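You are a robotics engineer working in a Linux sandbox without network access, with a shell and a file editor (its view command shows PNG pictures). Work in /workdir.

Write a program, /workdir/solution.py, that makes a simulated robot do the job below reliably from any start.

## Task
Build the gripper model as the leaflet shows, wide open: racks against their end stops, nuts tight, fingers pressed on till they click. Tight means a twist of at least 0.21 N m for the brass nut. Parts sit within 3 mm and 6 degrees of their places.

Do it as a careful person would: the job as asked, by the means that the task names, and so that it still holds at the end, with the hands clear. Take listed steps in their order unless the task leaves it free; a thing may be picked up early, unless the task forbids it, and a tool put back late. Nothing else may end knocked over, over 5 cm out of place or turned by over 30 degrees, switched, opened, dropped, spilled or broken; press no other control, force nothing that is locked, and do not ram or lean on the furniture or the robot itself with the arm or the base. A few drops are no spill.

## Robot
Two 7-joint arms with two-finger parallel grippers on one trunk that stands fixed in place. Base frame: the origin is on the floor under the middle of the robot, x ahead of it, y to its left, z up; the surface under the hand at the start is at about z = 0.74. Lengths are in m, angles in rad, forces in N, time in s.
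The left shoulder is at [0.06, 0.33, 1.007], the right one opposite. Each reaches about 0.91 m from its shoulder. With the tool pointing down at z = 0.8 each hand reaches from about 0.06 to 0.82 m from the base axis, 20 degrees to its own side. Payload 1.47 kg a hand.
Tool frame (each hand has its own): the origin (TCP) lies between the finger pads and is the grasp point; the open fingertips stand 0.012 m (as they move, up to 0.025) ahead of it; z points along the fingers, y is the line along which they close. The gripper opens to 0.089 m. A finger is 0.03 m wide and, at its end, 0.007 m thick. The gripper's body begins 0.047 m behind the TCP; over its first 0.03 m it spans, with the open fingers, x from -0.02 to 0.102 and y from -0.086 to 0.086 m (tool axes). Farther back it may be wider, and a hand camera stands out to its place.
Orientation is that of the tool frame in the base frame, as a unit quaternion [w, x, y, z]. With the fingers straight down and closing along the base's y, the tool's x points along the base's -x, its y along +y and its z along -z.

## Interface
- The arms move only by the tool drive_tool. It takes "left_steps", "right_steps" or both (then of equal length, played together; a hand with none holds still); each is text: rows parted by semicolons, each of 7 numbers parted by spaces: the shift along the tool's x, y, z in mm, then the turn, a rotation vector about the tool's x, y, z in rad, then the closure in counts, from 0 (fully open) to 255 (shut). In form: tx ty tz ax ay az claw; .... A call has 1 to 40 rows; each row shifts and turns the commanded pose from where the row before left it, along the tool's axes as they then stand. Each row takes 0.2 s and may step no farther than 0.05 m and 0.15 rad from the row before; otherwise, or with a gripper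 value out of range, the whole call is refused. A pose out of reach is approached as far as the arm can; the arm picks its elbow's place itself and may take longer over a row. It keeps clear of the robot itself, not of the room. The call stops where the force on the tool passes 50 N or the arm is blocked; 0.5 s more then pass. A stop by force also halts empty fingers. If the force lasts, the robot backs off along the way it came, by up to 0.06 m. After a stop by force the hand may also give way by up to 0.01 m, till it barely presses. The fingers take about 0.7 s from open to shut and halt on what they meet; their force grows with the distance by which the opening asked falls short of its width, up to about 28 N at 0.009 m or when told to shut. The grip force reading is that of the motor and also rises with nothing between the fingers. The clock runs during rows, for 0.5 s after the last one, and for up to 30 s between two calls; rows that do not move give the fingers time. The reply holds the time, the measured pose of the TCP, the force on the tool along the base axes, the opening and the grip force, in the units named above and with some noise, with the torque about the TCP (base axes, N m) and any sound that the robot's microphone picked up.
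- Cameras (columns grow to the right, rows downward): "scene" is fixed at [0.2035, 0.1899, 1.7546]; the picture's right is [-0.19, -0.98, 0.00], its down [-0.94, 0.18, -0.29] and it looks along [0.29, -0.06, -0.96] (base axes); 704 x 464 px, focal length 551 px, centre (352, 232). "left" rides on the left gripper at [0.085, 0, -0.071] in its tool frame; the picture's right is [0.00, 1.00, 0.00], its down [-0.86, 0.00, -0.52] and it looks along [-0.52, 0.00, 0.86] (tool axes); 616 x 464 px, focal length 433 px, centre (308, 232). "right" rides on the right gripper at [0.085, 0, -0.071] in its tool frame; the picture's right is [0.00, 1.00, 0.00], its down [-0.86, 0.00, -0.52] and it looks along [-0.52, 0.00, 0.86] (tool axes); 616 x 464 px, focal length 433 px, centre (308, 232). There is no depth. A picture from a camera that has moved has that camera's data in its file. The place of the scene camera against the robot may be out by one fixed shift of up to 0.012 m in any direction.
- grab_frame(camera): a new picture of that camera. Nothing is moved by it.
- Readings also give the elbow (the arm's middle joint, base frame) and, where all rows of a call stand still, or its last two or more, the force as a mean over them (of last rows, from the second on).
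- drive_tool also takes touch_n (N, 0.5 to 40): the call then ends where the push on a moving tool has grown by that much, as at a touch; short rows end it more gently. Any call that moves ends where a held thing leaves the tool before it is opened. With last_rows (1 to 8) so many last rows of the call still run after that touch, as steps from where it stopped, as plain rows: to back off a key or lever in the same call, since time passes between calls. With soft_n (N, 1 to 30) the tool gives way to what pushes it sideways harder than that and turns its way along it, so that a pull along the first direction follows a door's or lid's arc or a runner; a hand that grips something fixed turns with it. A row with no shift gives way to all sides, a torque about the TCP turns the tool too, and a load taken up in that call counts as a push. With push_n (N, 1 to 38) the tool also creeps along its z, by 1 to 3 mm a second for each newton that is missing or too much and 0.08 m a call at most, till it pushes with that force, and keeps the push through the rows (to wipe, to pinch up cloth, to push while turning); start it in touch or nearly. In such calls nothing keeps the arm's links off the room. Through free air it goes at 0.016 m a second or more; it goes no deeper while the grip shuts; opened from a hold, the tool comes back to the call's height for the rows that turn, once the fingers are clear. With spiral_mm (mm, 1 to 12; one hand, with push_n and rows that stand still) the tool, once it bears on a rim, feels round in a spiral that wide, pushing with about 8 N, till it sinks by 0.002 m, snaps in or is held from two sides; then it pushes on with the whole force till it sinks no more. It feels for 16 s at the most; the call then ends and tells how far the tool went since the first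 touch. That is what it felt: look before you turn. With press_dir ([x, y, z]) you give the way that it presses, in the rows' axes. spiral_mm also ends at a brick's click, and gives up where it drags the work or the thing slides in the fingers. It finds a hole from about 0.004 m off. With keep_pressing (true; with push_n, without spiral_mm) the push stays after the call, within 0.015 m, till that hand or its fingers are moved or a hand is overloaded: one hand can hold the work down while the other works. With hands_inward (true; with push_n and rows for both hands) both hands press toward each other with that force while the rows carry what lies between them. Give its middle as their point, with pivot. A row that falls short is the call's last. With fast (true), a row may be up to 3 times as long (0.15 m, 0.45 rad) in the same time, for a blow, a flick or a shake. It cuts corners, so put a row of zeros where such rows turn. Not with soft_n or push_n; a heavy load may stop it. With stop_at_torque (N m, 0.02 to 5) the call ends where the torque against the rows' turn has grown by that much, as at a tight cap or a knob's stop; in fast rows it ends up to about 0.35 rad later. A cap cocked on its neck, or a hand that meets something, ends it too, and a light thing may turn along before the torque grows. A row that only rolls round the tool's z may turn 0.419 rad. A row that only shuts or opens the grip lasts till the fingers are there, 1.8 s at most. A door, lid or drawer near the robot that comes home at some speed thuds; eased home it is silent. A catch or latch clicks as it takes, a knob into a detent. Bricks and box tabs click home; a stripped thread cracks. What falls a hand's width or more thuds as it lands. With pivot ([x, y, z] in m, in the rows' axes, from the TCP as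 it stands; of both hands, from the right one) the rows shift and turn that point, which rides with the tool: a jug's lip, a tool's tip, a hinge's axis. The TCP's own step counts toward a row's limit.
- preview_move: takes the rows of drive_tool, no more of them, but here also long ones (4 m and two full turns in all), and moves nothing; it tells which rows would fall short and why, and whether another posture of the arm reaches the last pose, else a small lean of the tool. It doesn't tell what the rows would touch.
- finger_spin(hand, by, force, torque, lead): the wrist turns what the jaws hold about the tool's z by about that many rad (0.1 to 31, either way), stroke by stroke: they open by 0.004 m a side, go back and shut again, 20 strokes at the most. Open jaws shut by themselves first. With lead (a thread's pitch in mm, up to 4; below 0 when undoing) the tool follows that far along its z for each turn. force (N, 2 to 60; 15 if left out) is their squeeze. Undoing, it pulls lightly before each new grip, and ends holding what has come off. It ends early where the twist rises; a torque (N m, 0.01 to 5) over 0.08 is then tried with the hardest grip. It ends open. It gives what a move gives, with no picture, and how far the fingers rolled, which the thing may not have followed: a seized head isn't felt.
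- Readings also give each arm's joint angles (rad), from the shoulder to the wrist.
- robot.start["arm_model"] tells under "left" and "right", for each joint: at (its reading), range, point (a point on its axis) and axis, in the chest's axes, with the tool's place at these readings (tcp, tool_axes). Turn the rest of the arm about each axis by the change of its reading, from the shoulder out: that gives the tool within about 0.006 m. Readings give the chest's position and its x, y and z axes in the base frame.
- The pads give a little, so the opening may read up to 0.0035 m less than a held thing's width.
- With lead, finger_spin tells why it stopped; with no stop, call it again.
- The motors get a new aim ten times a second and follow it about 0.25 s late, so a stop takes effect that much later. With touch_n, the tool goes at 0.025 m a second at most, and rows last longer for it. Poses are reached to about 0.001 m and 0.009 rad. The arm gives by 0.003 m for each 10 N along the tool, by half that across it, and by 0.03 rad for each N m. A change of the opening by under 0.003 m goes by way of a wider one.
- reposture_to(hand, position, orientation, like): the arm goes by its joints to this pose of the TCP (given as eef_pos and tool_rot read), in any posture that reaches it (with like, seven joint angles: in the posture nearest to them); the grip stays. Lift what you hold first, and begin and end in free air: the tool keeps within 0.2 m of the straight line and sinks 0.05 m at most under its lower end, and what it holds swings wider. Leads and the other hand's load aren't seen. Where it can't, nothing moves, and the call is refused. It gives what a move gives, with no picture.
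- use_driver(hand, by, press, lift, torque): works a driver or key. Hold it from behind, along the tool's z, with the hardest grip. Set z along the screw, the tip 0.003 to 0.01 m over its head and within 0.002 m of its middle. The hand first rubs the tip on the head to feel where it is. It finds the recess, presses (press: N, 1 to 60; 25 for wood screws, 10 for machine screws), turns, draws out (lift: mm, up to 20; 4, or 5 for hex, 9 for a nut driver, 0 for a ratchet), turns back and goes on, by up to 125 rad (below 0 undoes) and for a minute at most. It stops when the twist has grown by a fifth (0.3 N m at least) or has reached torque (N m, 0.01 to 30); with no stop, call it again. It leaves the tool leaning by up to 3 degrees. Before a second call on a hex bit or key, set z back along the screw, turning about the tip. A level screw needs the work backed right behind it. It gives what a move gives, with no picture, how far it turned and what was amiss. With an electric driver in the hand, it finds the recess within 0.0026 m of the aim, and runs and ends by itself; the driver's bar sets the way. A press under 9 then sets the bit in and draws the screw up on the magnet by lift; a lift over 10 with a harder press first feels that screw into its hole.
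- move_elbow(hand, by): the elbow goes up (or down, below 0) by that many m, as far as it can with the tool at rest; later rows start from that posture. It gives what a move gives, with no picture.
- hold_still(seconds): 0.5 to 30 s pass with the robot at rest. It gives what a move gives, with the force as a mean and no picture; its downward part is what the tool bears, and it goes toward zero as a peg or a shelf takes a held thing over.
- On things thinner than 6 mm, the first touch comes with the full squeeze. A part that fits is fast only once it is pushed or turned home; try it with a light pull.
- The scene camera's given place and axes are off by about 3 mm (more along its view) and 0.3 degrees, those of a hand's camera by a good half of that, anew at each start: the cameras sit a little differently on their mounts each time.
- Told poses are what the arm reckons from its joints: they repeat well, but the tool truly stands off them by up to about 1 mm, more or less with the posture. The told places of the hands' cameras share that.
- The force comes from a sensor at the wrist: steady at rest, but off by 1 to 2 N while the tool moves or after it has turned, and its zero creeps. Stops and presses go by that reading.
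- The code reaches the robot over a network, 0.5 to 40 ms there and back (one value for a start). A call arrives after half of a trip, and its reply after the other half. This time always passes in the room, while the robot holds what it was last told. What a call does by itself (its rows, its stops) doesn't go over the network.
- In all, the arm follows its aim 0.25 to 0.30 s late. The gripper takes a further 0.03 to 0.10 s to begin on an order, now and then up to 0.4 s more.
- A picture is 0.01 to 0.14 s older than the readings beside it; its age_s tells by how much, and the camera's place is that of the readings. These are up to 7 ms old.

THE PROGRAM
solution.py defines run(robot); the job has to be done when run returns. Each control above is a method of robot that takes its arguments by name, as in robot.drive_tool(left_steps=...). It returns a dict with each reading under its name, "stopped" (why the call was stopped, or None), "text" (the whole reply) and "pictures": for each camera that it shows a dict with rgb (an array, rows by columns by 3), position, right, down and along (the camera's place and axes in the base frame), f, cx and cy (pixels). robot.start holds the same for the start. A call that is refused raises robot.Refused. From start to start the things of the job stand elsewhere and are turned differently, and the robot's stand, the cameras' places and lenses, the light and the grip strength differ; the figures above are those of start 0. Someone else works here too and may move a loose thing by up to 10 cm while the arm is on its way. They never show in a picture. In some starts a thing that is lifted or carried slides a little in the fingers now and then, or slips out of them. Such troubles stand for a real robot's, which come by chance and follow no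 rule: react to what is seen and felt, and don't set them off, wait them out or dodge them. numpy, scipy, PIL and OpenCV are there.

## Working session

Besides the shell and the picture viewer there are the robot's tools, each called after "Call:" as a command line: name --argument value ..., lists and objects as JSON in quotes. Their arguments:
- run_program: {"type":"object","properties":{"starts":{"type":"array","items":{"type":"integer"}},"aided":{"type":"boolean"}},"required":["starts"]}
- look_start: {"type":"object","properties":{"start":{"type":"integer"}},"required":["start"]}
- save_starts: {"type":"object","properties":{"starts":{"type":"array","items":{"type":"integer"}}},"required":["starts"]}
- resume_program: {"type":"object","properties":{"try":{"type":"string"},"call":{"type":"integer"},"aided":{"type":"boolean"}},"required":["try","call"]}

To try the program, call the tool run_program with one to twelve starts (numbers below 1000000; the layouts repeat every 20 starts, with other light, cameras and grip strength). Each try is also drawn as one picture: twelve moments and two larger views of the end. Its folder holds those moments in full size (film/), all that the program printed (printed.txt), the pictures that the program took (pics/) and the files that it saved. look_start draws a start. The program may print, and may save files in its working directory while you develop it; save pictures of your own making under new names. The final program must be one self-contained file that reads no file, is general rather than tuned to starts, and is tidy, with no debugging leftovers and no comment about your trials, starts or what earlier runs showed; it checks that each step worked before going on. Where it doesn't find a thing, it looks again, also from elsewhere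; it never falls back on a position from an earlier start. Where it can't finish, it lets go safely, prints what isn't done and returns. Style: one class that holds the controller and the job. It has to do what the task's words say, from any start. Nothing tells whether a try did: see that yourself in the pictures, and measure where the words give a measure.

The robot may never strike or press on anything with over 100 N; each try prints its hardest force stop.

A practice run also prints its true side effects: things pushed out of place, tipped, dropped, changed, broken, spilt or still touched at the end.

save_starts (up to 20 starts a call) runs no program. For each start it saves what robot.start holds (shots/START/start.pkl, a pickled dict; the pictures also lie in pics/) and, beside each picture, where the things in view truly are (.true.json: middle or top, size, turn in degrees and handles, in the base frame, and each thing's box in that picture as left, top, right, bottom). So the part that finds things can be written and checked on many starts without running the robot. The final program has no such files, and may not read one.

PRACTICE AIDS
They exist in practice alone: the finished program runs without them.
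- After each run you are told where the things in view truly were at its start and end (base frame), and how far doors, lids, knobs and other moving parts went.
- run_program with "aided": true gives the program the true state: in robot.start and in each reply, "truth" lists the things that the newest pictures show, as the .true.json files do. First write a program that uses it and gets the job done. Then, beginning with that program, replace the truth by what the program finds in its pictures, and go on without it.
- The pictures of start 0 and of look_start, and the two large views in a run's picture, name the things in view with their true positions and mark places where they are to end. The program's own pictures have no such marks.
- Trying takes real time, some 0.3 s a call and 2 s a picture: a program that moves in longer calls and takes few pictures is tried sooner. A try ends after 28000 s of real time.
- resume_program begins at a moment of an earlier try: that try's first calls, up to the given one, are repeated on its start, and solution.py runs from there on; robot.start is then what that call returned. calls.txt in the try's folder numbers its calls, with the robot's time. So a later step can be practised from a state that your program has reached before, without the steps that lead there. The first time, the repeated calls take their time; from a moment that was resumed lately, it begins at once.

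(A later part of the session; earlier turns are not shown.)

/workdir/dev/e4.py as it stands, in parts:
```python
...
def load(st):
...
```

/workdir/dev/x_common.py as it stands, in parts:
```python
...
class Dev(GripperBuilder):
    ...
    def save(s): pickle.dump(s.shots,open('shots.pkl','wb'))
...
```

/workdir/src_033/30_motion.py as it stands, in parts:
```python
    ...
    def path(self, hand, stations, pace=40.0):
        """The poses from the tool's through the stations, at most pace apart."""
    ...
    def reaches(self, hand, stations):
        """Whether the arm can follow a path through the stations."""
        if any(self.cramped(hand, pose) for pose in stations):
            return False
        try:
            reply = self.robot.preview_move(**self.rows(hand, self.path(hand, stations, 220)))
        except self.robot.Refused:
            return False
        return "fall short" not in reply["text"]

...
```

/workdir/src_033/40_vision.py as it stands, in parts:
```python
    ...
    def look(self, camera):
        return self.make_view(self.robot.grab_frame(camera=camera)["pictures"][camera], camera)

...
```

View /workdir/v/a1.png

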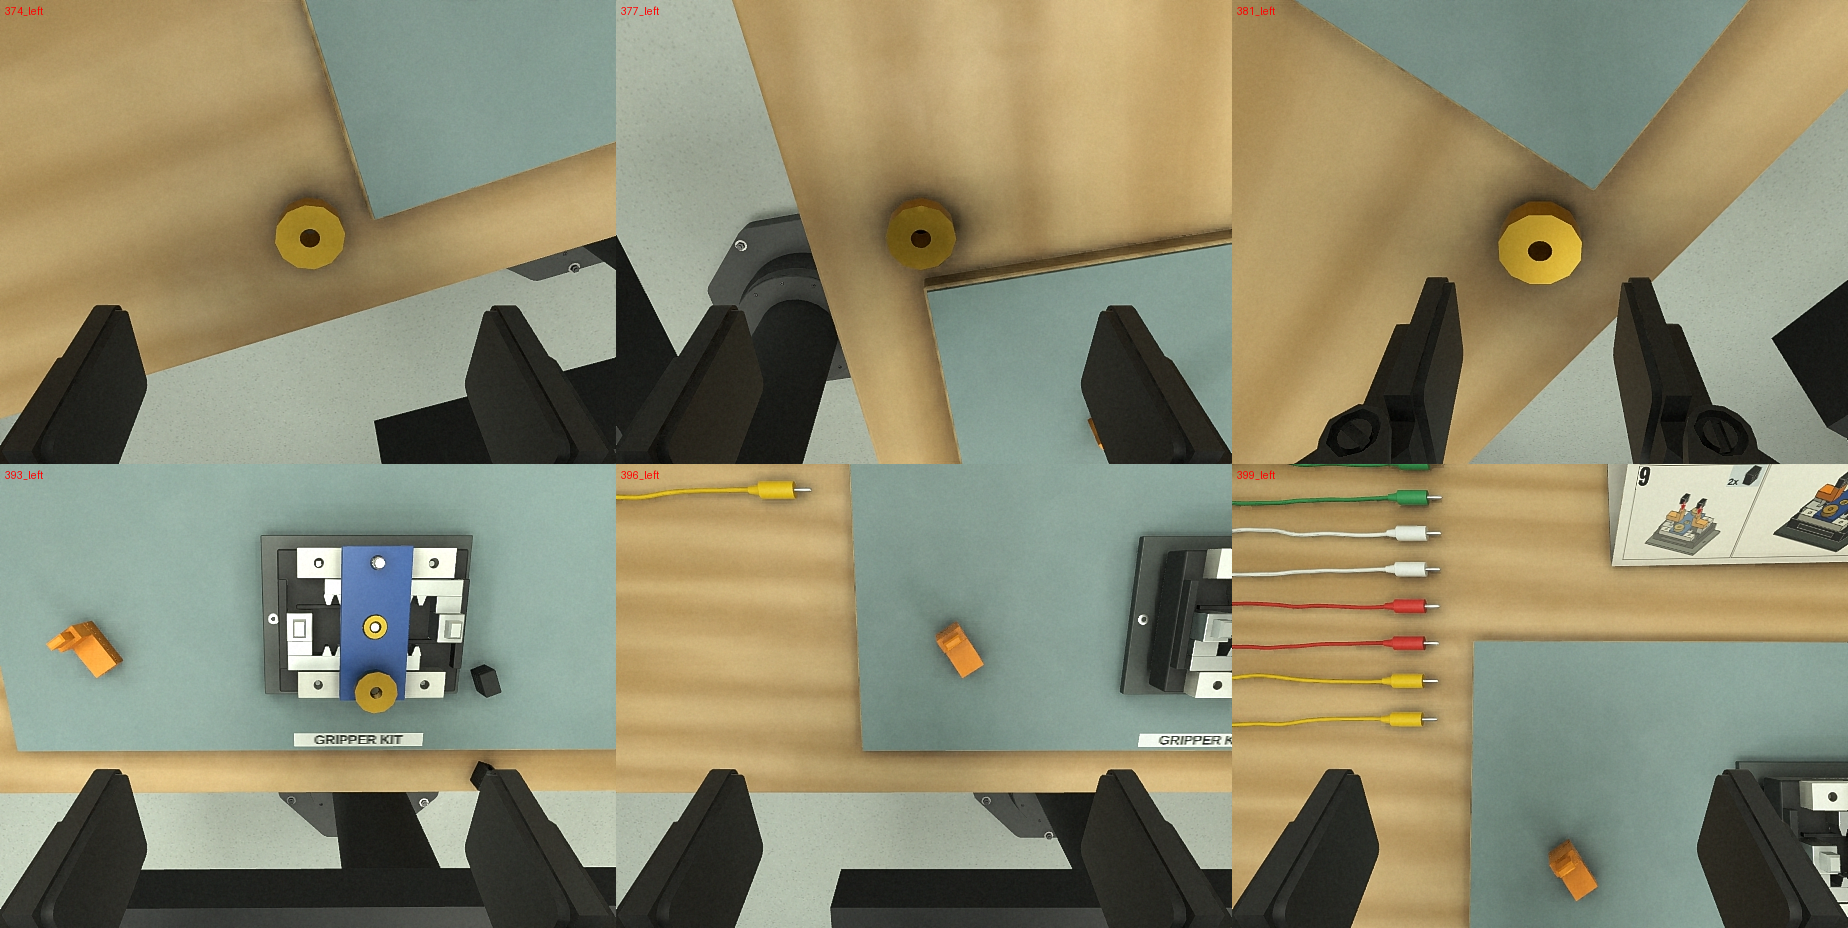

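Call:
run_program --starts '[111,112,113]'

```text
start 111: the program ran to its end; ended at 1287 s after 569 calls; force stops 0; side effects: none; picture: runs/035_start111/film.png
truly, at the start (base frame, m): gripper housing middle [0.375, 0.1, 0.791], turned -90.0 degrees; thrust ring middle [0.41, 0.23, 0.756], turned 37.0 degrees; pinion middle [0.277, -0.094, 0.76], turned 157.0 degrees; cover plate middle [0.525, 0.06, 0.756], turned 163.0 degrees; guide bar middle [0.548, 0.261, 0.76], turned -112.0 degrees; gear rack middle [0.438, 0.31, 0.77], turned -88.0 degrees; finger pad middle [0.364, 0.223, 0.763], turned -153.0 degrees; guide bar middle [0.505, -0.24, 0.748], turned 5.0 degrees; gear rack middle [0.436, -0.123, 0.77], turned 132.0 degrees; finger pad middle [0.365, -0.009, 0.763], turned -97.0 degrees; brass nut middle [0.295, 0.327, 0.759], turned 69.0 degrees; gripper finger middle [0.399, 0.401, 0.777], turned 4.0 degrees; brass nut middle [0.279, -0.217, 0.759], turned -159.0 degrees; gripper finger middle [0.332, -0.147, 0.777], turned -174.0 degrees; gripper kit board middle [0.4, 0.1, 0.746], turned -90.0 degrees; gripper leaflet middle [0.713, 0.188, 0.873], turned -95.0 degrees
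truly, at the end (base frame, m): gripper housing middle [0.375, 0.1, 0.791], turned -90.0 degrees; pinion middle [0.375, 0.1, 0.814], turned -151.0 degrees; cover plate middle [0.375, 0.1, 0.818], turned -90.0 degrees; guide bar middle [0.419, 0.1, 0.806], turned -90.0 degrees; gear rack middle [0.364, 0.113, 0.816], turned -90.0 degrees; finger pad middle [0.376, 0.128, 0.869], turned -92.0 degrees; guide bar middle [0.332, 0.1, 0.806], turned 90.0 degrees; gear rack middle [0.386, 0.087, 0.816], turned 90.0 degrees; finger pad middle [0.375, 0.072, 0.869], turned 89.0 degrees; brass nut middle [0.419, 0.1, 0.83], turned -96.0 degrees; gripper finger middle [0.376, 0.142, 0.849], turned -91.0 degrees; brass nut middle [0.332, 0.1, 0.83], turned 117.0 degrees; gripper finger middle [0.375, 0.058, 0.849], turned 90.0 degrees; yellow plug middle [0.477, 0.477, 0.746], turned -11.0 degrees; yellow plug middle [0.512, 0.477, 0.746], turned -42.0 degrees; yellow lead middle [0.495, 0.595, 0.742]
The ring is in its place.
The pinion is in its place.
The bar is in its place.
The bar is in its place.
Trying again: the fingers did not close well on the rack.
The rack is in its place.
The rack is in its place.
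The cover is in its place.
The nut is in its place.
The nut is in its place.
The finger is in its place.
The finger is in its place.
The pad is in its place.
The pad is in its place.
The pad is in its place.
The gripper model is built.

start 112: the program ran to its end; ended at 999 s after 443 calls; force stops 0; side effects: none; picture: runs/035_start112/film.png
truly, at the start (base frame, m): gripper housing middle [0.491, -0.016, 0.791], turned -47.0 degrees; thrust ring middle [0.437, 0.125, 0.756], turned 29.0 degrees; pinion middle [0.435, -0.35, 0.748], turned 112.0 degrees; cover plate middle [0.674, 0.084, 0.756], turned 133.0 degrees; guide bar middle [0.581, 0.332, 0.759], turned -162.0 degrees; gear rack middle [0.588, 0.21, 0.77], turned -88.0 degrees; finger pad middle [0.679, 0.308, 0.763], turned 155.0 degrees; guide bar middle [0.669, -0.041, 0.76], turned -113.0 degrees; gear rack middle [0.588, -0.21, 0.77], turned 87.0 degrees; finger pad middle [0.586, -0.354, 0.751], turned -140.0 degrees; brass nut middle [0.433, 0.33, 0.753], turned 8.0 degrees; gripper finger middle [0.511, 0.261, 0.777], turned -95.0 degrees; brass nut middle [0.383, -0.25, 0.747], turned 77.0 degrees; gripper finger middle [0.522, -0.254, 0.777], turned -67.0 degrees; gripper kit board middle [0.55, 0.0, 0.746], turned -90.0 degrees; yellow plug middle [0.627, 0.377, 0.747], turned 128.0 degrees
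truly, at the end (base frame, m): gripper housing middle [0.491, -0.016, 0.791], turned -47.0 degrees; pinion middle [0.491, -0.016, 0.814], turned 133.0 degrees; cover plate middle [0.491, -0.016, 0.818], turned 133.0 degrees; guide bar middle [0.459, -0.046, 0.806], turned 134.0 degrees; gear rack middle [0.507, -0.018, 0.816], turned 133.0 degrees; finger pad middle [0.508, -0.036, 0.869], turned 133.0 degrees; guide bar middle [0.523, 0.014, 0.806], turned -47.0 degrees; gear rack middle [0.473, -0.014, 0.816], turned -47.0 degrees; finger pad middle [0.472, 0.004, 0.869], turned -47.0 degrees; brass nut middle [0.522, 0.014, 0.83], turned -83.0 degrees; gripper finger middle [0.461, 0.015, 0.849], turned -47.0 degrees; brass nut middle [0.459, -0.046, 0.83], turned 38.0 degrees; gripper finger middle [0.519, -0.047, 0.849], turned 133.0 degrees
The ring is in its place.
The pinion is in its place.
The bar is in its place.
The bar is in its place.
The rack is in its place.
The rack is in its place.
The cover is in its place.
The nut is in its place.
The nut is in its place.
The finger is in its place.
The finger is in its place.
The pad is in its place.
The pad is in its place.
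The pad is in its place.
The gripper model is built.

start 113: the program ran to its end; ended at 1083 s after 501 calls; force stops 0; side effects: none; picture: runs/035_start113/film.png
truly, at the start (base frame, m): gripper housing middle [0.412, 0.073, 0.791], turned -45.0 degrees; thrust ring middle [0.587, 0.354, 0.756], turned -130.0 degrees; pinion middle [0.373, -0.161, 0.76], turned 86.0 degrees; cover plate middle [0.597, 0.103, 0.756], turned 161.0 degrees; guide bar middle [0.641, 0.239, 0.76], turned -61.0 degrees; gear rack middle [0.529, 0.261, 0.77], turned -132.0 degrees; finger pad middle [0.404, 0.261, 0.763], turned 68.0 degrees; guide bar middle [0.632, -0.09, 0.76], turned 67.0 degrees; gear rack middle [0.538, -0.16, 0.77], turned 87.0 degrees; finger pad middle [0.356, -0.297, 0.747], turned 107.0 degrees; brass nut middle [0.388, 0.367, 0.759], turned 30.0 degrees; gripper finger middle [0.517, 0.414, 0.751], turned -52.0 degrees; brass nut middle [0.465, -0.135, 0.759], turned 139.0 degrees; gripper finger middle [0.484, -0.211, 0.777], turned 95.0 degrees; gripper kit board middle [0.5, 0.05, 0.746], turned -90.0 degrees; yellow plug middle [0.577, 0.427, 0.746], turned -11.0 degrees
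truly, at the end (base frame, m): gripper housing middle [0.412, 0.073, 0.791], turned -45.0 degrees; pinion middle [0.412, 0.073, 0.814], turned 104.0 degrees; cover plate middle [0.413, 0.073, 0.818], turned 135.0 degrees; guide bar middle [0.381, 0.042, 0.806], turned -45.0 degrees; gear rack middle [0.429, 0.071, 0.816], turned 134.0 degrees; finger pad middle [0.431, 0.053, 0.869], turned -45.0 degrees; guide bar middle [0.443, 0.104, 0.806], turned 135.0 degrees; gear rack middle [0.395, 0.075, 0.816], turned -45.0 degrees; finger pad middle [0.393, 0.093, 0.869], turned 133.0 degrees; brass nut middle [0.382, 0.042, 0.83], turned -136.0 degrees; gripper finger middle [0.441, 0.042, 0.849], turned 135.0 degrees; brass nut middle [0.443, 0.104, 0.83], turned 39.0 degrees; gripper finger middle [0.383, 0.104, 0.849], turned -46.0 degrees; yellow plug middle [0.577, 0.427, 0.746], turned -11.0 degrees; yellow lead middle [0.595, 0.545, 0.742]; yellow plug middle [0.612, 0.427, 0.746], turned -42.0 degrees
The ring is in its place.
The pinion is in its place.
The bar is in its place.
The bar is in its place.
The rack is in its place.
The rack is in its place.
The cover is in its place.
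The nut is in its place.
The nut is in its place.
The finger is in its place.
The finger is in its place.
The pad is in its place.
The pad is in its place.
The pad is in its place.
The gripper model is built.
```

Call:
run_program --starts '[114,115,116]'

```text
start 114: the program ran to its end; ended at 1316 s after 640 calls; force stops 0; side effects: none; picture: runs/036_start114/film.png
truly, at the start (base frame, m): gripper housing middle [0.475, 0.0, 0.791], turned -90.0 degrees; thrust ring middle [0.366, 0.097, 0.756], turned 69.0 degrees; pinion middle [0.442, -0.187, 0.76], turned -42.0 degrees; cover plate middle [0.624, 0.045, 0.756], turned -137.0 degrees; guide bar middle [0.504, 0.347, 0.748], turned 15.0 degrees; gear rack middle [0.598, 0.249, 0.77], turned 54.0 degrees; finger pad middle [0.514, 0.113, 0.763], turned -36.0 degrees; guide bar middle [0.621, -0.092, 0.76], turned 46.0 degrees; gear rack middle [0.538, -0.21, 0.77], turned 87.0 degrees; finger pad middle [0.323, -0.039, 0.747], turned -19.0 degrees; brass nut middle [0.363, 0.264, 0.759], turned 11.0 degrees; gripper finger middle [0.465, 0.262, 0.777], turned -162.0 degrees; brass nut middle [0.326, -0.326, 0.747], turned 87.0 degrees; gripper finger middle [0.464, -0.356, 0.765], turned -115.0 degrees; gripper kit board middle [0.5, 0.0, 0.746], turned -90.0 degrees
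truly, at the end (base frame, m): gripper housing middle [0.475, 0.0, 0.791], turned -90.0 degrees; pinion middle [0.476, 0.0, 0.814], turned -1.0 degrees; cover plate middle [0.476, 0.0, 0.818], turned -90.0 degrees; guide bar middle [0.519, 0.0, 0.806], turned -90.0 degrees; gear rack middle [0.487, -0.013, 0.816], turned 90.0 degrees; finger pad middle [0.476, -0.028, 0.869], turned -90.0 degrees; guide bar middle [0.431, 0.0, 0.806], turned 90.0 degrees; gear rack middle [0.465, 0.013, 0.816], turned -90.0 degrees; finger pad middle [0.476, 0.027, 0.869], turned -90.0 degrees; brass nut middle [0.432, 0.0, 0.83], turned -126.0 degrees; gripper finger middle [0.476, 0.042, 0.849], turned -90.0 degrees; brass nut middle [0.519, 0.0, 0.83], turned -7.0 degrees; gripper finger middle [0.476, -0.043, 0.849], turned 90.0 degrees; yellow plug middle [0.577, 0.377, 0.746], turned -11.0 degrees; yellow lead middle [0.595, 0.495, 0.742]
The ring is in its place.
Trying again: the pinion has moved.
The pinion is in its place.
The bar is in its place.
The bar is in its place.
The rack is in its place.
The rack is in its place.
The cover is in its place.
The nut is in its place.
The nut is in its place.
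The finger is in its place.
The finger is in its place.
Trying again: the pad does not go onto its seat.
The pad is in its place.
The pad is in its place.
The pad is in its place.
The gripper model is built.

start 115: the program ran to its end; ended at 1394 s after 695 calls; force stops 0; side effects: none; picture: runs/036_start115/film.png
truly, at the start (base frame, m): gripper housing middle [0.51, -0.039, 0.791], turned 94.0 degrees; thrust ring middle [0.655, 0.342, 0.744], turned 43.0 degrees; pinion middle [0.5, -0.34, 0.754], turned 143.0 degrees; cover plate middle [0.673, -0.056, 0.756], turned -21.0 degrees; guide bar middle [0.459, 0.149, 0.76], turned -26.0 degrees; gear rack middle [0.595, 0.234, 0.77], turned 19.0 degrees; finger pad middle [0.386, -0.13, 0.751], turned 145.0 degrees; guide bar middle [0.651, 0.126, 0.76], turned -16.0 degrees; gear rack middle [0.588, -0.21, 0.77], turned 87.0 degrees; finger pad middle [0.38, -0.197, 0.751], turned 56.0 degrees; gripper finger middle [0.484, 0.342, 0.771], turned 59.0 degrees; brass nut middle [0.417, -0.273, 0.759], turned -26.0 degrees; gripper finger middle [0.494, -0.264, 0.777], turned 26.0 degrees; gripper kit board middle [0.55, 0.0, 0.746], turned -90.0 degrees; gripper leaflet middle [0.848, 0.032, 0.873], turned -87.0 degrees
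truly, at the end (base frame, m): gripper housing middle [0.51, -0.039, 0.791], turned 93.0 degrees; pinion middle [0.51, -0.039, 0.814], turned 92.0 degrees; cover plate middle [0.511, -0.039, 0.818], turned -86.0 degrees; guide bar middle [0.554, -0.037, 0.806], turned -87.0 degrees; gear rack middle [0.522, -0.052, 0.816], turned 93.0 degrees; finger pad middle [0.511, -0.067, 0.869], turned 93.0 degrees; guide bar middle [0.467, -0.042, 0.806], turned -87.0 degrees; gear rack middle [0.499, -0.026, 0.816], turned -87.0 degrees; finger pad middle [0.509, -0.011, 0.869], turned -87.0 degrees; brass nut middle [0.467, -0.041, 0.83], turned 148.0 degrees; gripper finger middle [0.509, 0.004, 0.849], turned -87.0 degrees; brass nut middle [0.554, -0.036, 0.83], turned 58.0 degrees; gripper finger middle [0.512, -0.081, 0.849], turned 93.0 degrees
Trying again: the left hand was stopped in row 11 (left hand): the held thing left the tool; the commanded pose is now the measured one.
The ring is in its place.
The pinion is in its place.
The bar is in its place.
The bar is in its place.
Trying again: the left hand was stopped in row 10 (left hand): the held thing left the tool; the commanded pose is now the measured one.
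The rack is in its place.
The rack is in its place.
The cover is in its place.
The nut is in its place.
Trying again: the right hand was stopped in row 7 (right hand): the held thing left the tool; the commanded pose is now the measured one.
The nut is in its place.
The finger is in its place.
The finger is in its place.
The pad is in its place.
The pad is in its place.
The pad is in its place.
The gripper model is built.

start 116: the program ran to its end; ended at 1102 s after 495 calls; force stops 0; side effects: none; picture: runs/036_start116/film.png
truly, at the start (base frame, m): gripper housing middle [0.392, 0.014, 0.791], turned 103.0 degrees; thrust ring middle [0.269, -0.183, 0.744], turned -82.0 degrees; pinion middle [0.555, -0.325, 0.758], turned -25.0 degrees; cover plate middle [0.551, 0.04, 0.756], turned 172.0 degrees; guide bar middle [0.509, 0.314, 0.76], turned -32.0 degrees; gear rack middle [0.488, 0.21, 0.77], turned -88.0 degrees; finger pad middle [0.573, 0.153, 0.763], turned -72.0 degrees; guide bar middle [0.368, -0.183, 0.76], turned -140.0 degrees; gear rack middle [0.488, -0.21, 0.77], turned 87.0 degrees; finger pad middle [0.613, -0.132, 0.751], turned 71.0 degrees; brass nut middle [0.306, 0.28, 0.759], turned -65.0 degrees; gripper finger middle [0.399, 0.241, 0.777], turned 91.0 degrees; brass nut middle [0.336, -0.289, 0.759], turned 0.0 degrees; gripper finger middle [0.472, -0.363, 0.751], turned -170.0 degrees; gripper kit board middle [0.45, 0.0, 0.746], turned -90.0 degrees; yellow plug middle [0.527, 0.377, 0.746], turned -11.0 degrees
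truly, at the end (base frame, m): gripper housing middle [0.392, 0.014, 0.791], turned 103.0 degrees; pinion middle [0.392, 0.014, 0.814], turned -48.0 degrees; cover plate middle [0.393, 0.014, 0.818], turned 103.0 degrees; guide bar middle [0.434, 0.024, 0.806], turned -77.0 degrees; gear rack middle [0.406, 0.004, 0.816], turned 103.0 degrees; finger pad middle [0.399, -0.013, 0.869], turned 103.0 degrees; guide bar middle [0.349, 0.004, 0.806], turned -77.0 degrees; gear rack middle [0.378, 0.025, 0.816], turned -77.0 degrees; finger pad middle [0.386, 0.041, 0.869], turned 102.0 degrees; brass nut middle [0.35, 0.004, 0.83], turned 131.0 degrees; gripper finger middle [0.383, 0.056, 0.849], turned -78.0 degrees; brass nut middle [0.434, 0.024, 0.83], turned -83.0 degrees; gripper finger middle [0.402, -0.027, 0.849], turned 103.0 degrees; yellow plug middle [0.527, 0.377, 0.746], turned -11.0 degrees; yellow lead middle [0.545, 0.495, 0.742]; yellow plug middle [0.562, 0.377, 0.746], turned -42.0 degrees
The ring is in its place.
The pinion is in its place.
The bar is in its place.
The bar is in its place.
The rack is in its place.
The rack is in its place.
The cover is in its place.
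The nut is in its place.
The nut is in its place.
The finger is in its place.
The finger is in its place.
The pad is in its place.
The pad is in its place.
The pad is in its place.
The gripper model is built.
```

Call:
run_program --starts '[117,118,119]'

```text
start 117: the program ran to its end; ended at 1161 s after 541 calls; force stops 0; side effects: none; picture: runs/037_start117/film.png
truly, at the start (base frame, m): gripper housing middle [0.448, 0.094, 0.791], turned 4.0 degrees; thrust ring middle [0.4, 0.362, 0.756], turned 43.0 degrees; pinion middle [0.387, -0.073, 0.76], turned 13.0 degrees; cover plate middle [0.619, -0.034, 0.756], turned -46.0 degrees; guide bar middle [0.586, 0.38, 0.759], turned 128.0 degrees; gear rack middle [0.538, 0.26, 0.77], turned -88.0 degrees; finger pad middle [0.333, 0.267, 0.751], turned -52.0 degrees; guide bar middle [0.557, -0.246, 0.76], turned -177.0 degrees; gear rack middle [0.538, -0.16, 0.77], turned 87.0 degrees; finger pad middle [0.393, -0.298, 0.751], turned 99.0 degrees; brass nut middle [0.335, 0.337, 0.747], turned -75.0 degrees; gripper finger middle [0.461, 0.311, 0.777], turned -95.0 degrees; brass nut middle [0.316, -0.232, 0.747], turned 58.0 degrees; gripper finger middle [0.383, -0.206, 0.777], turned 155.0 degrees; gripper kit board middle [0.5, 0.05, 0.746], turned -90.0 degrees
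truly, at the end (base frame, m): gripper housing middle [0.448, 0.094, 0.791], turned 3.0 degrees; pinion middle [0.448, 0.094, 0.814], turned 2.0 degrees; cover plate middle [0.448, 0.095, 0.818], turned 3.0 degrees; guide bar middle [0.445, 0.138, 0.806], turned -177.0 degrees; gear rack middle [0.46, 0.106, 0.816], turned -177.0 degrees; finger pad middle [0.475, 0.095, 0.869], turned 3.0 degrees; guide bar middle [0.451, 0.05, 0.806], turned -177.0 degrees; gear rack middle [0.435, 0.082, 0.816], turned 3.0 degrees; finger pad middle [0.42, 0.093, 0.869], turned -178.0 degrees; brass nut middle [0.445, 0.137, 0.83], turned 89.0 degrees; gripper finger middle [0.49, 0.096, 0.849], turned -177.0 degrees; brass nut middle [0.451, 0.051, 0.83], turned -1.0 degrees; gripper finger middle [0.406, 0.092, 0.849], turned 3.0 degrees
The ring is in its place.
The pinion is in its place.
Trying again: the left hand was stopped in row 2 (left hand): the held thing left the tool; the commanded pose is now the measured one.
The bar is in its place.
The bar is in its place.
The rack is in its place.
The rack is in its place.
The cover is in its place.
The nut is in its place.
The nut is in its place.
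The finger is in its place.
The finger is in its place.
The pad is in its place.
The pad is in its place.
The pad is in its place.
The gripper model is built.

start 118: the program ran to its end; ended at 1680 s after 743 calls; force stops 1, the hardest at 59 N; side effects: none; picture: runs/037_start118/film.png
truly, at the start (base frame, m): gripper housing middle [0.483, -0.011, 0.791], turned 175.0 degrees; thrust ring middle [0.357, 0.238, 0.744], turned -41.0 degrees; pinion middle [0.392, 0.122, 0.757], turned 153.0 degrees; cover plate middle [0.678, 0.02, 0.756], turned 160.0 degrees; guide bar middle [0.727, 0.279, 0.75], turned -88.0 degrees; gear rack middle [0.588, 0.26, 0.77], turned -88.0 degrees; finger pad middle [0.547, 0.351, 0.763], turned -168.0 degrees; guide bar middle [0.648, -0.278, 0.759], turned -94.0 degrees; gear rack middle [0.609, -0.159, 0.77], turned 36.0 degrees; finger pad middle [0.383, -0.145, 0.751], turned -88.0 degrees; brass nut middle [0.389, 0.332, 0.75], turned 117.0 degrees; gripper finger middle [0.511, 0.311, 0.777], turned -95.0 degrees; brass nut middle [0.374, -0.264, 0.747], turned 40.0 degrees; gripper finger middle [0.517, -0.218, 0.777], turned -122.0 degrees; gripper kit board middle [0.55, 0.05, 0.746], turned -90.0 degrees
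truly, at the end (base frame, m): gripper housing middle [0.483, -0.011, 0.791], turned 175.0 degrees; pinion middle [0.483, -0.011, 0.814], turned 83.0 degrees; cover plate middle [0.483, -0.01, 0.818], turned 175.0 degrees; guide bar middle [0.487, 0.033, 0.806], turned 175.0 degrees; gear rack middle [0.497, -0.001, 0.816], turned 174.0 degrees; finger pad middle [0.51, -0.015, 0.869], turned 175.0 degrees; guide bar middle [0.479, -0.054, 0.806], turned 175.0 degrees; gear rack middle [0.469, -0.02, 0.816], turned -6.0 degrees; finger pad middle [0.455, -0.007, 0.869], turned 174.0 degrees; brass nut middle [0.479, -0.054, 0.83], turned -99.0 degrees; gripper finger middle [0.525, -0.016, 0.849], turned 174.0 degrees; brass nut middle [0.487, 0.032, 0.83], turned -41.0 degrees; gripper finger middle [0.441, -0.006, 0.849], turned -6.0 degrees
The ring is in its place.
The pinion is in its place.
The bar is in its place.
Trying again: the left hand was stopped in row 15 (left hand): the force on the tool passed its limit at 59 N (the readings are from after the stop); the commanded pose is now the measured one.
The bar is in its place.
The rack is in its place.
The rack is in its place.
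The cover is in its place.
The nut is in its place.
The nut is in its place.
The finger is in its place.
The finger is in its place.
The pad is in its place.
The pad is in its place.
The pad is in its place.
The gripper model is built.

start 119: the program ran to its end; ended at 1079 s after 501 calls; force stops 0; side effects: none; picture: runs/037_start119/film.png
truly, at the start (base frame, m): gripper housing middle [0.438, 0.138, 0.79], turned 89.0 degrees; thrust ring middle [0.37, -0.074, 0.744], turned 109.0 degrees; pinion middle [0.467, 0.004, 0.76], turned -134.0 degrees; cover plate middle [0.663, 0.148, 0.756], turned -105.0 degrees; guide bar middle [0.689, 0.389, 0.76], turned -142.0 degrees; gear rack middle [0.584, 0.325, 0.77], turned -75.0 degrees; finger pad middle [0.692, 0.002, 0.763], turned 139.0 degrees; guide bar middle [0.554, 0.119, 0.76], turned -101.0 degrees; gear rack middle [0.594, -0.189, 0.77], turned -105.0 degrees; finger pad middle [0.507, -0.136, 0.763], turned -99.0 degrees; brass nut middle [0.409, 0.43, 0.752], turned 37.0 degrees; gripper finger middle [0.468, 0.415, 0.777], turned 38.0 degrees; brass nut middle [0.391, -0.208, 0.753], turned 159.0 degrees; gripper finger middle [0.471, -0.213, 0.777], turned 33.0 degrees; gripper kit board middle [0.55, 0.1, 0.746], turned -90.0 degrees
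truly, at the end (base frame, m): gripper housing middle [0.437, 0.138, 0.79], turned 89.0 degrees; pinion middle [0.436, 0.138, 0.813], turned -92.0 degrees; cover plate middle [0.436, 0.137, 0.817], turned -91.0 degrees; guide bar middle [0.393, 0.139, 0.804], turned 89.0 degrees; gear rack middle [0.447, 0.124, 0.815], turned 89.0 degrees; finger pad middle [0.435, 0.165, 0.867], turned -91.0 degrees; guide bar middle [0.481, 0.137, 0.806], turned -91.0 degrees; gear rack middle [0.425, 0.151, 0.814], turned -91.0 degrees; finger pad middle [0.434, 0.11, 0.867], turned 89.0 degrees; brass nut middle [0.393, 0.138, 0.828], turned -61.0 degrees; gripper finger middle [0.436, 0.18, 0.847], turned -91.0 degrees; brass nut middle [0.48, 0.137, 0.83], turned 174.0 degrees; gripper finger middle [0.435, 0.095, 0.847], turned 89.0 degrees
The ring is in its place.
The pinion is in its place.
The bar is in its place.
The bar is in its place.
The rack is in its place.
The rack is in its place.
The cover is in its place.
The nut is in its place.
The nut is in its place.
The finger is in its place.
The finger is in its place.
The pad is in its place.
The pad is in its place.
The pad is in its place.
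The gripper model is built.
```

```bash
cd /workdir && python3 - <<'E'
import json,glob,os
import numpy as np
fs=sorted(glob.glob('runs/037_start118/pics/*.json'),key=lambda f:int(os.path.basename(f).split('_')[0]))
for f in fs:
    n=int(os.path.basename(f).split('_')[0])
    if 130<=n<=330:
        d=json.load(open(f)); 
        r,dn,a=map(np.array,(d['right'],d['down'],d['along']))
        y=r; x=-0.856*dn-0.517*a; z=-0.517*dn+0.856*a
        tcp=np.array(d['position'])-0.085*x+0.0705*z
        print(os.path.basename(f), np.round(tcp*1000).tolist(), np.round(z,2).tolist(), np.round(x,2).tolist())
E
grep -v "preview\|grab" runs/037_start118/calls.txt | awk '$1>=130 && $1<=330' | tr '\n' ';' | sed 's/ s drive_tool//g'
```

```text
132_left.json [481.0, -10.0, 881.0] [0.0, -0.01, -1.0] [0.16, -0.99, 0.01]
135_left.json [483.0, -9.0, 855.0] [0.0, -0.0, -1.0] [0.17, -0.99, 0.0]
140_left.json [483.0, -9.0, 868.0] [-0.0, -0.01, -1.0] [0.17, -0.99, 0.01]
145_right.json [650.0, -278.0, 853.0] [0.11, 0.09, -0.99] [0.76, 0.64, 0.14]
148_right.json [650.0, -280.0, 853.0] [0.07, -0.12, -0.99] [0.49, -0.86, 0.13]
153_right.json [648.0, -291.0, 826.0] [0.01, 0.19, -0.98] [0.06, 0.98, 0.19]
159_right.json [479.0, -52.0, 896.0] [0.0, -0.01, -1.0] [1.0, -0.09, 0.0]
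162_right.json [480.0, -54.0, 870.0] [0.0, -0.01, -1.0] [1.0, -0.1, 0.0]
167_right.json [480.0, -54.0, 866.0] [-0.0, 0.0, -1.0] [0.99, -0.1, -0.0]
173_left.json [727.0, 280.0, 842.0] [0.13, -0.05, -0.99] [0.93, -0.34, 0.14]
176_left.json [714.0, 257.0, 839.0] [0.07, 0.12, -0.99] [-0.49, -0.86, -0.14]
182_left.json [725.0, 317.0, 816.0] [0.03, -0.5, -0.86] [0.04, -0.86, 0.5]
191_left.json [444.0, 192.0, 842.0] [0.56, 0.67, -0.5] [-0.32, -0.38, -0.87]
200_left.json [460.0, 211.0, 900.0] [-0.02, -0.13, -0.99] [-0.17, -0.98, 0.14]
203_left.json [460.0, 211.0, 899.0] [0.14, -0.0, -0.99] [0.99, 0.0, 0.14]
207_left.json [439.0, 220.0, 1036.0] [0.26, 0.0, -0.97] [0.97, -0.0, 0.26]
210_left.json [438.0, 431.0, 1036.0] [0.26, 0.01, -0.97] [0.97, 0.0, 0.26]
213_left.json [529.0, 430.0, 1033.0] [0.59, 0.0, -0.81] [0.81, -0.0, 0.59]
216_left.json [530.0, 219.0, 1033.0] [0.59, -0.0, -0.81] [0.81, 0.0, 0.59]
222_right.json [438.0, -0.0, 1037.0] [0.26, 0.01, -0.97] [0.97, 0.0, 0.26]
225_right.json [440.0, -211.0, 1038.0] [0.26, -0.0, -0.97] [0.97, 0.0, 0.26]
228_right.json [530.0, -210.0, 1034.0] [0.59, 0.0, -0.81] [0.81, -0.0, 0.59]
231_right.json [528.0, 0.0, 1033.0] [0.59, -0.0, -0.81] [0.81, 0.0, 0.59]
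236_left.json [574.0, 255.0, 853.0] [0.1, -0.09, -0.99] [0.76, -0.63, 0.13]
239_left.json [574.0, 255.0, 854.0] [0.07, 0.13, -0.99] [0.5, 0.85, 0.15]
243_left.json [588.0, 261.0, 863.0] [0.13, 0.04, -0.99] [0.93, 0.35, 0.14]
246_left.json [588.0, 261.0, 863.0] [0.02, -0.13, -0.99] [0.17, -0.98, 0.13]
250_left.json [459.0, 210.0, 899.0] [0.02, -0.13, -0.99] [0.17, -0.98, 0.13]
253_left.json [461.0, 211.0, 899.0] [0.13, 0.05, -0.99] [0.93, 0.34, 0.14]
256_left.json [765.0, 460.0, 842.0] [0.13, 0.05, -0.99] [0.93, 0.34, 0.14]
260_left.json [752.0, 436.0, 839.0] [0.07, 0.12, -0.99] [-0.49, -0.86, -0.14]
263_left.json [507.0, 38.0, 897.0] [-0.06, -0.12, -0.99] [-0.5, -0.85, 0.13]
266_left.json [510.0, 36.0, 899.0] [0.13, -0.05, -0.99] [0.93, -0.34, 0.13]
270_left.json [498.0, 100.0, 1036.0] [0.26, 0.0, -0.97] [0.97, 0.0, 0.26]
273_left.json [499.0, 311.0, 1035.0] [0.26, -0.0, -0.97] [0.97, -0.0, 0.26]
276_left.json [589.0, 311.0, 1033.0] [0.58, 0.0, -0.81] [0.81, 0.0, 0.58]
279_left.json [588.0, 100.0, 1034.0] [0.59, -0.0, -0.81] [0.81, -0.0, 0.59]
283_right.json [499.0, -120.0, 1036.0] [0.25, 0.0, -0.97] [0.97, 0.0, 0.25]
286_right.json [498.0, -330.0, 1037.0] [0.26, -0.0, -0.97] [0.97, -0.0, 0.26]
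289_right.json [589.0, -330.0, 1035.0] [0.59, 0.0, -0.81] [0.81, -0.0, 0.59]
292_right.json [589.0, -120.0, 1034.0] [0.59, 0.0, -0.8] [0.8, 0.01, 0.59]
296_right.json [559.0, -29.0, 855.0] [0.13, 0.05, -0.99] [0.93, 0.33, 0.14]
299_right.json [559.0, -29.0, 855.0] [-0.07, 0.12, -0.99] [-0.5, 0.86, 0.14]
304_left.json [786.0, 464.0, 842.0] [0.32, -0.11, -0.94] [0.88, -0.33, 0.34]
307_left.json [749.0, 414.0, 893.0] [0.11, 0.09, -0.99] [-0.76, -0.64, -0.14]
310_left.json [773.0, 349.0, 835.0] [0.26, -0.44, -0.86] [0.43, -0.74, 0.52]
313_left.json [737.0, 274.0, 893.0] [0.1, 0.09, -0.99] [-0.76, -0.64, -0.14]
318_right.json [384.0, -146.0, 845.0] [0.11, 0.09, -0.99] [0.76, 0.64, 0.14]
321_right.json [383.0, -145.0, 845.0] [-0.1, 0.1, -0.99] [-0.76, 0.64, 0.14]
324_right.json [374.0, -264.0, 841.0] [-0.03, 0.14, -0.99] [-0.17, 0.97, 0.14]
327_right.json [375.0, -264.0, 842.0] [0.14, 0.01, -0.99] [0.99, -0.0, 0.14]
130 225.6;131 227.8;132 229.0;133 233.2;135 234.6;137 236.2;138 240.1;139 241.1;140 242.9;142 247.5;144 251.5;145 252.7;148 257.3;150 262.1;152 264.0;153 268.0;155 270.8;156 271.8;157 273.0;158 274.0;159 276.2;160 277.4;161 282.0;163 283.3;164 285.0;165 286.0;166 287.8;168 291.8;169 293.2;172 297.8;175 309.6;178 312.1;181 314.0;184 316.5;186 319.6;188 323.5;189 324.9;192 327.4;195 329.3;198 331.8;200 361.5;202 364.9;205 369.5;208 380.9;211 385.4;214 407.9;217 412.5;220 426.0;223 431.6;226 444.5;229 449.1;232 466.2;235 468.7;238 470.6;241 473.1;243 476.8;245 480.3;248 482.8;251 484.7;254 487.2;257 510.1;260 514.7;262 535.1;264 539.2;267 544.1;270 556.0;273 560.4;275 574.8;277 578.0;280 582.6;283 586.3;286 590.9;288 594.4;290 597.6;293 600.1;296 602.1;299 604.6;301 608.0;303 611.5;306 614.0;309 615.9;312 618.4;314 635.2;316 638.0;319 642.6;321 655.8;323 659.0;326 663.5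;328 669.2;330 672.0;
```

View /workdir/runs/037_start118/film.png

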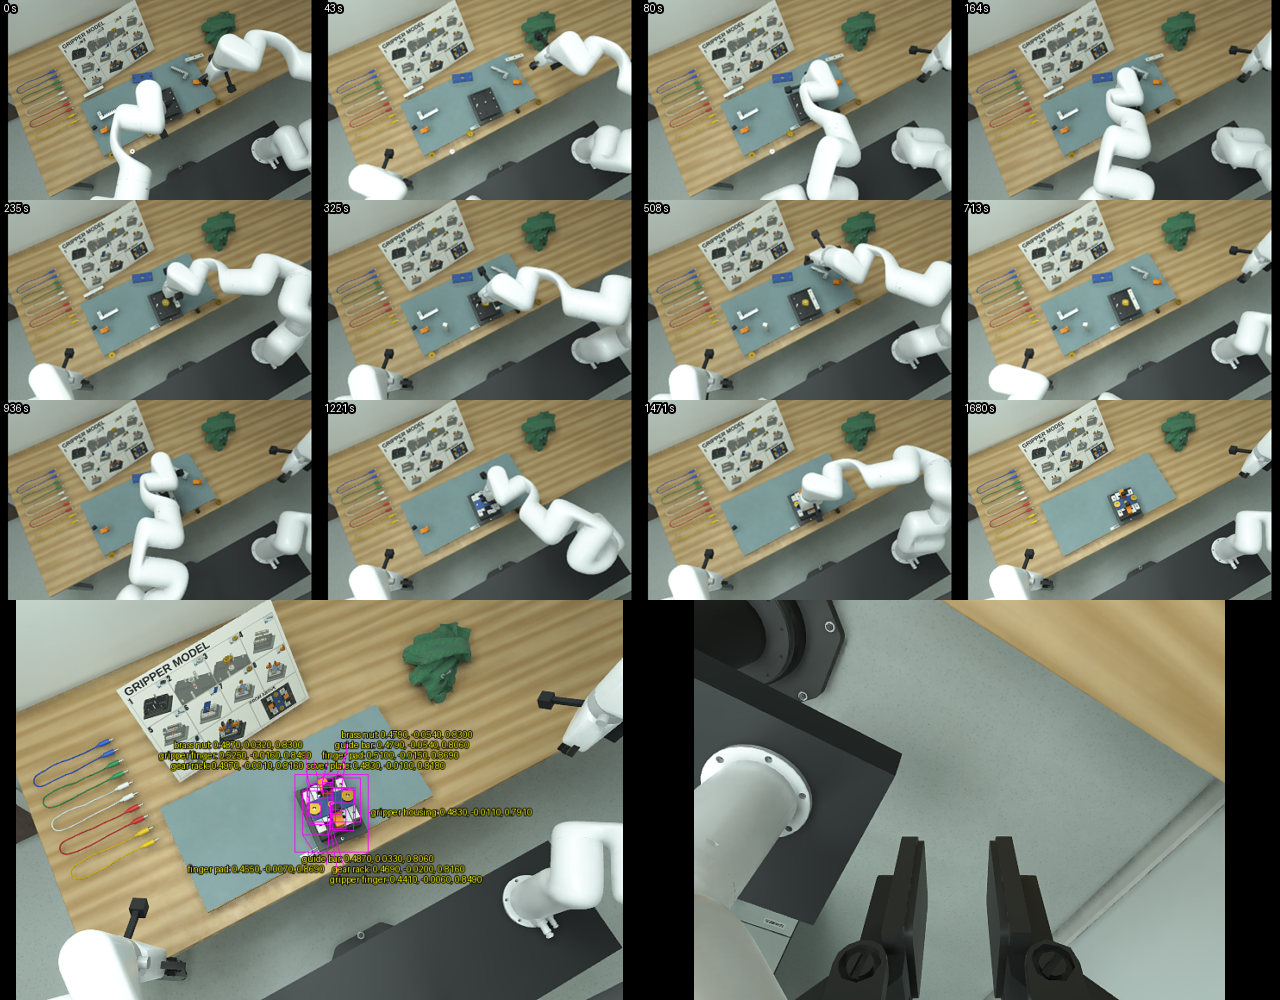

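```bash
cd /workdir && python3 - <<'E'
from PIL import Image, ImageDraw
names=['176_left','182_left','191_left','200_left','203_left','207_left']
W=Image.new('RGB',(616*3,464*2))
for i,n in enumerate(names):
    im=Image.open(f'runs/037_start118/pics/{n}.png').convert('RGB'); ImageDraw.Draw(im).text((5,5),n,fill='red')
    W.paste(im,(616*(i%3),464*(i//3)))
W.save('v/a2.png')
E
awk '$1>=135 && $1<=206' runs/037_start118/calls.txt | tr '\n' ';' | sed 's/ s / /g;s/drive_tool/D/g;s/preview_move/P/g;s/grab_frame/G/g'; ls runs/037_start118/pics | grep png | sort -n | awk -F_ '$1<210' | tr '\n' ' '
```

```text
135 234.6 D;136 234.6 G;137 236.2 D;138 240.1 D;139 241.1 D;140 242.9 D;141 243.0 G;142 247.5 D;143 247.5 P;144 251.5 D;145 252.7 D;146 252.8 G;147 253.1 P;148 257.3 D;149 257.3 G;150 262.1 D;151 262.6 P;152 264.0 D;153 268.0 D;154 268.1 G;155 270.8 D;156 271.8 D;157 273.0 D;158 274.0 D;159 276.2 D;160 277.4 D;161 282.0 D;162 282.0 G;163 283.3 D;164 285.0 D;165 286.0 D;166 287.8 D;167 288.4 P;168 291.8 D;169 293.2 D;170 293.2 G;171 293.6 P;172 297.8 D;173 297.8 G;174 307.6 P;175 309.6 D;176 309.6 G;177 309.7 P;178 312.1 D;179 312.1 G;180 312.2 P;181 314.0 D;182 314.1 G;183 314.1 P;184 316.5 D;185 316.6 G;186 319.6 D;187 319.7 P;188 323.5 D;189 324.9 D;190 324.9 G;191 325.0 P;192 327.4 D;193 327.4 G;194 327.5 P;195 329.3 D;196 329.3 G;197 329.4 P;198 331.8 D;199 331.9 G;200 361.5 D;201 361.5 P;202 364.9 D;203 364.9 G;204 365.2 P;205 369.5 D;206 369.5 G;000_left.png 000_right.png 000_scene.png 006_right.png 011_left.png 014_left.png 018_left.png 021_left.png 024_left.png 029_right.png 033_right.png 036_right.png 039_right.png 043_right.png 047_right.png 051_right.png 054_right.png 058_right.png 063_left.png 067_left.png 071_left.png 074_left.png 078_left.png 082_left.png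 086_left.png 089_left.png 093_left.png 097_left.png 104_left.png 107_left.png 112_left.png 117_left.png 120_left.png 125_left.png 132_left.png 135_left.png 140_left.png 145_right.png 148_right.png 153_right.png 159_right.png 162_right.png 167_right.png 173_left.png 176_left.png 182_left.png 191_left.png 200_left.png 203_left.png 207_left.png 
```

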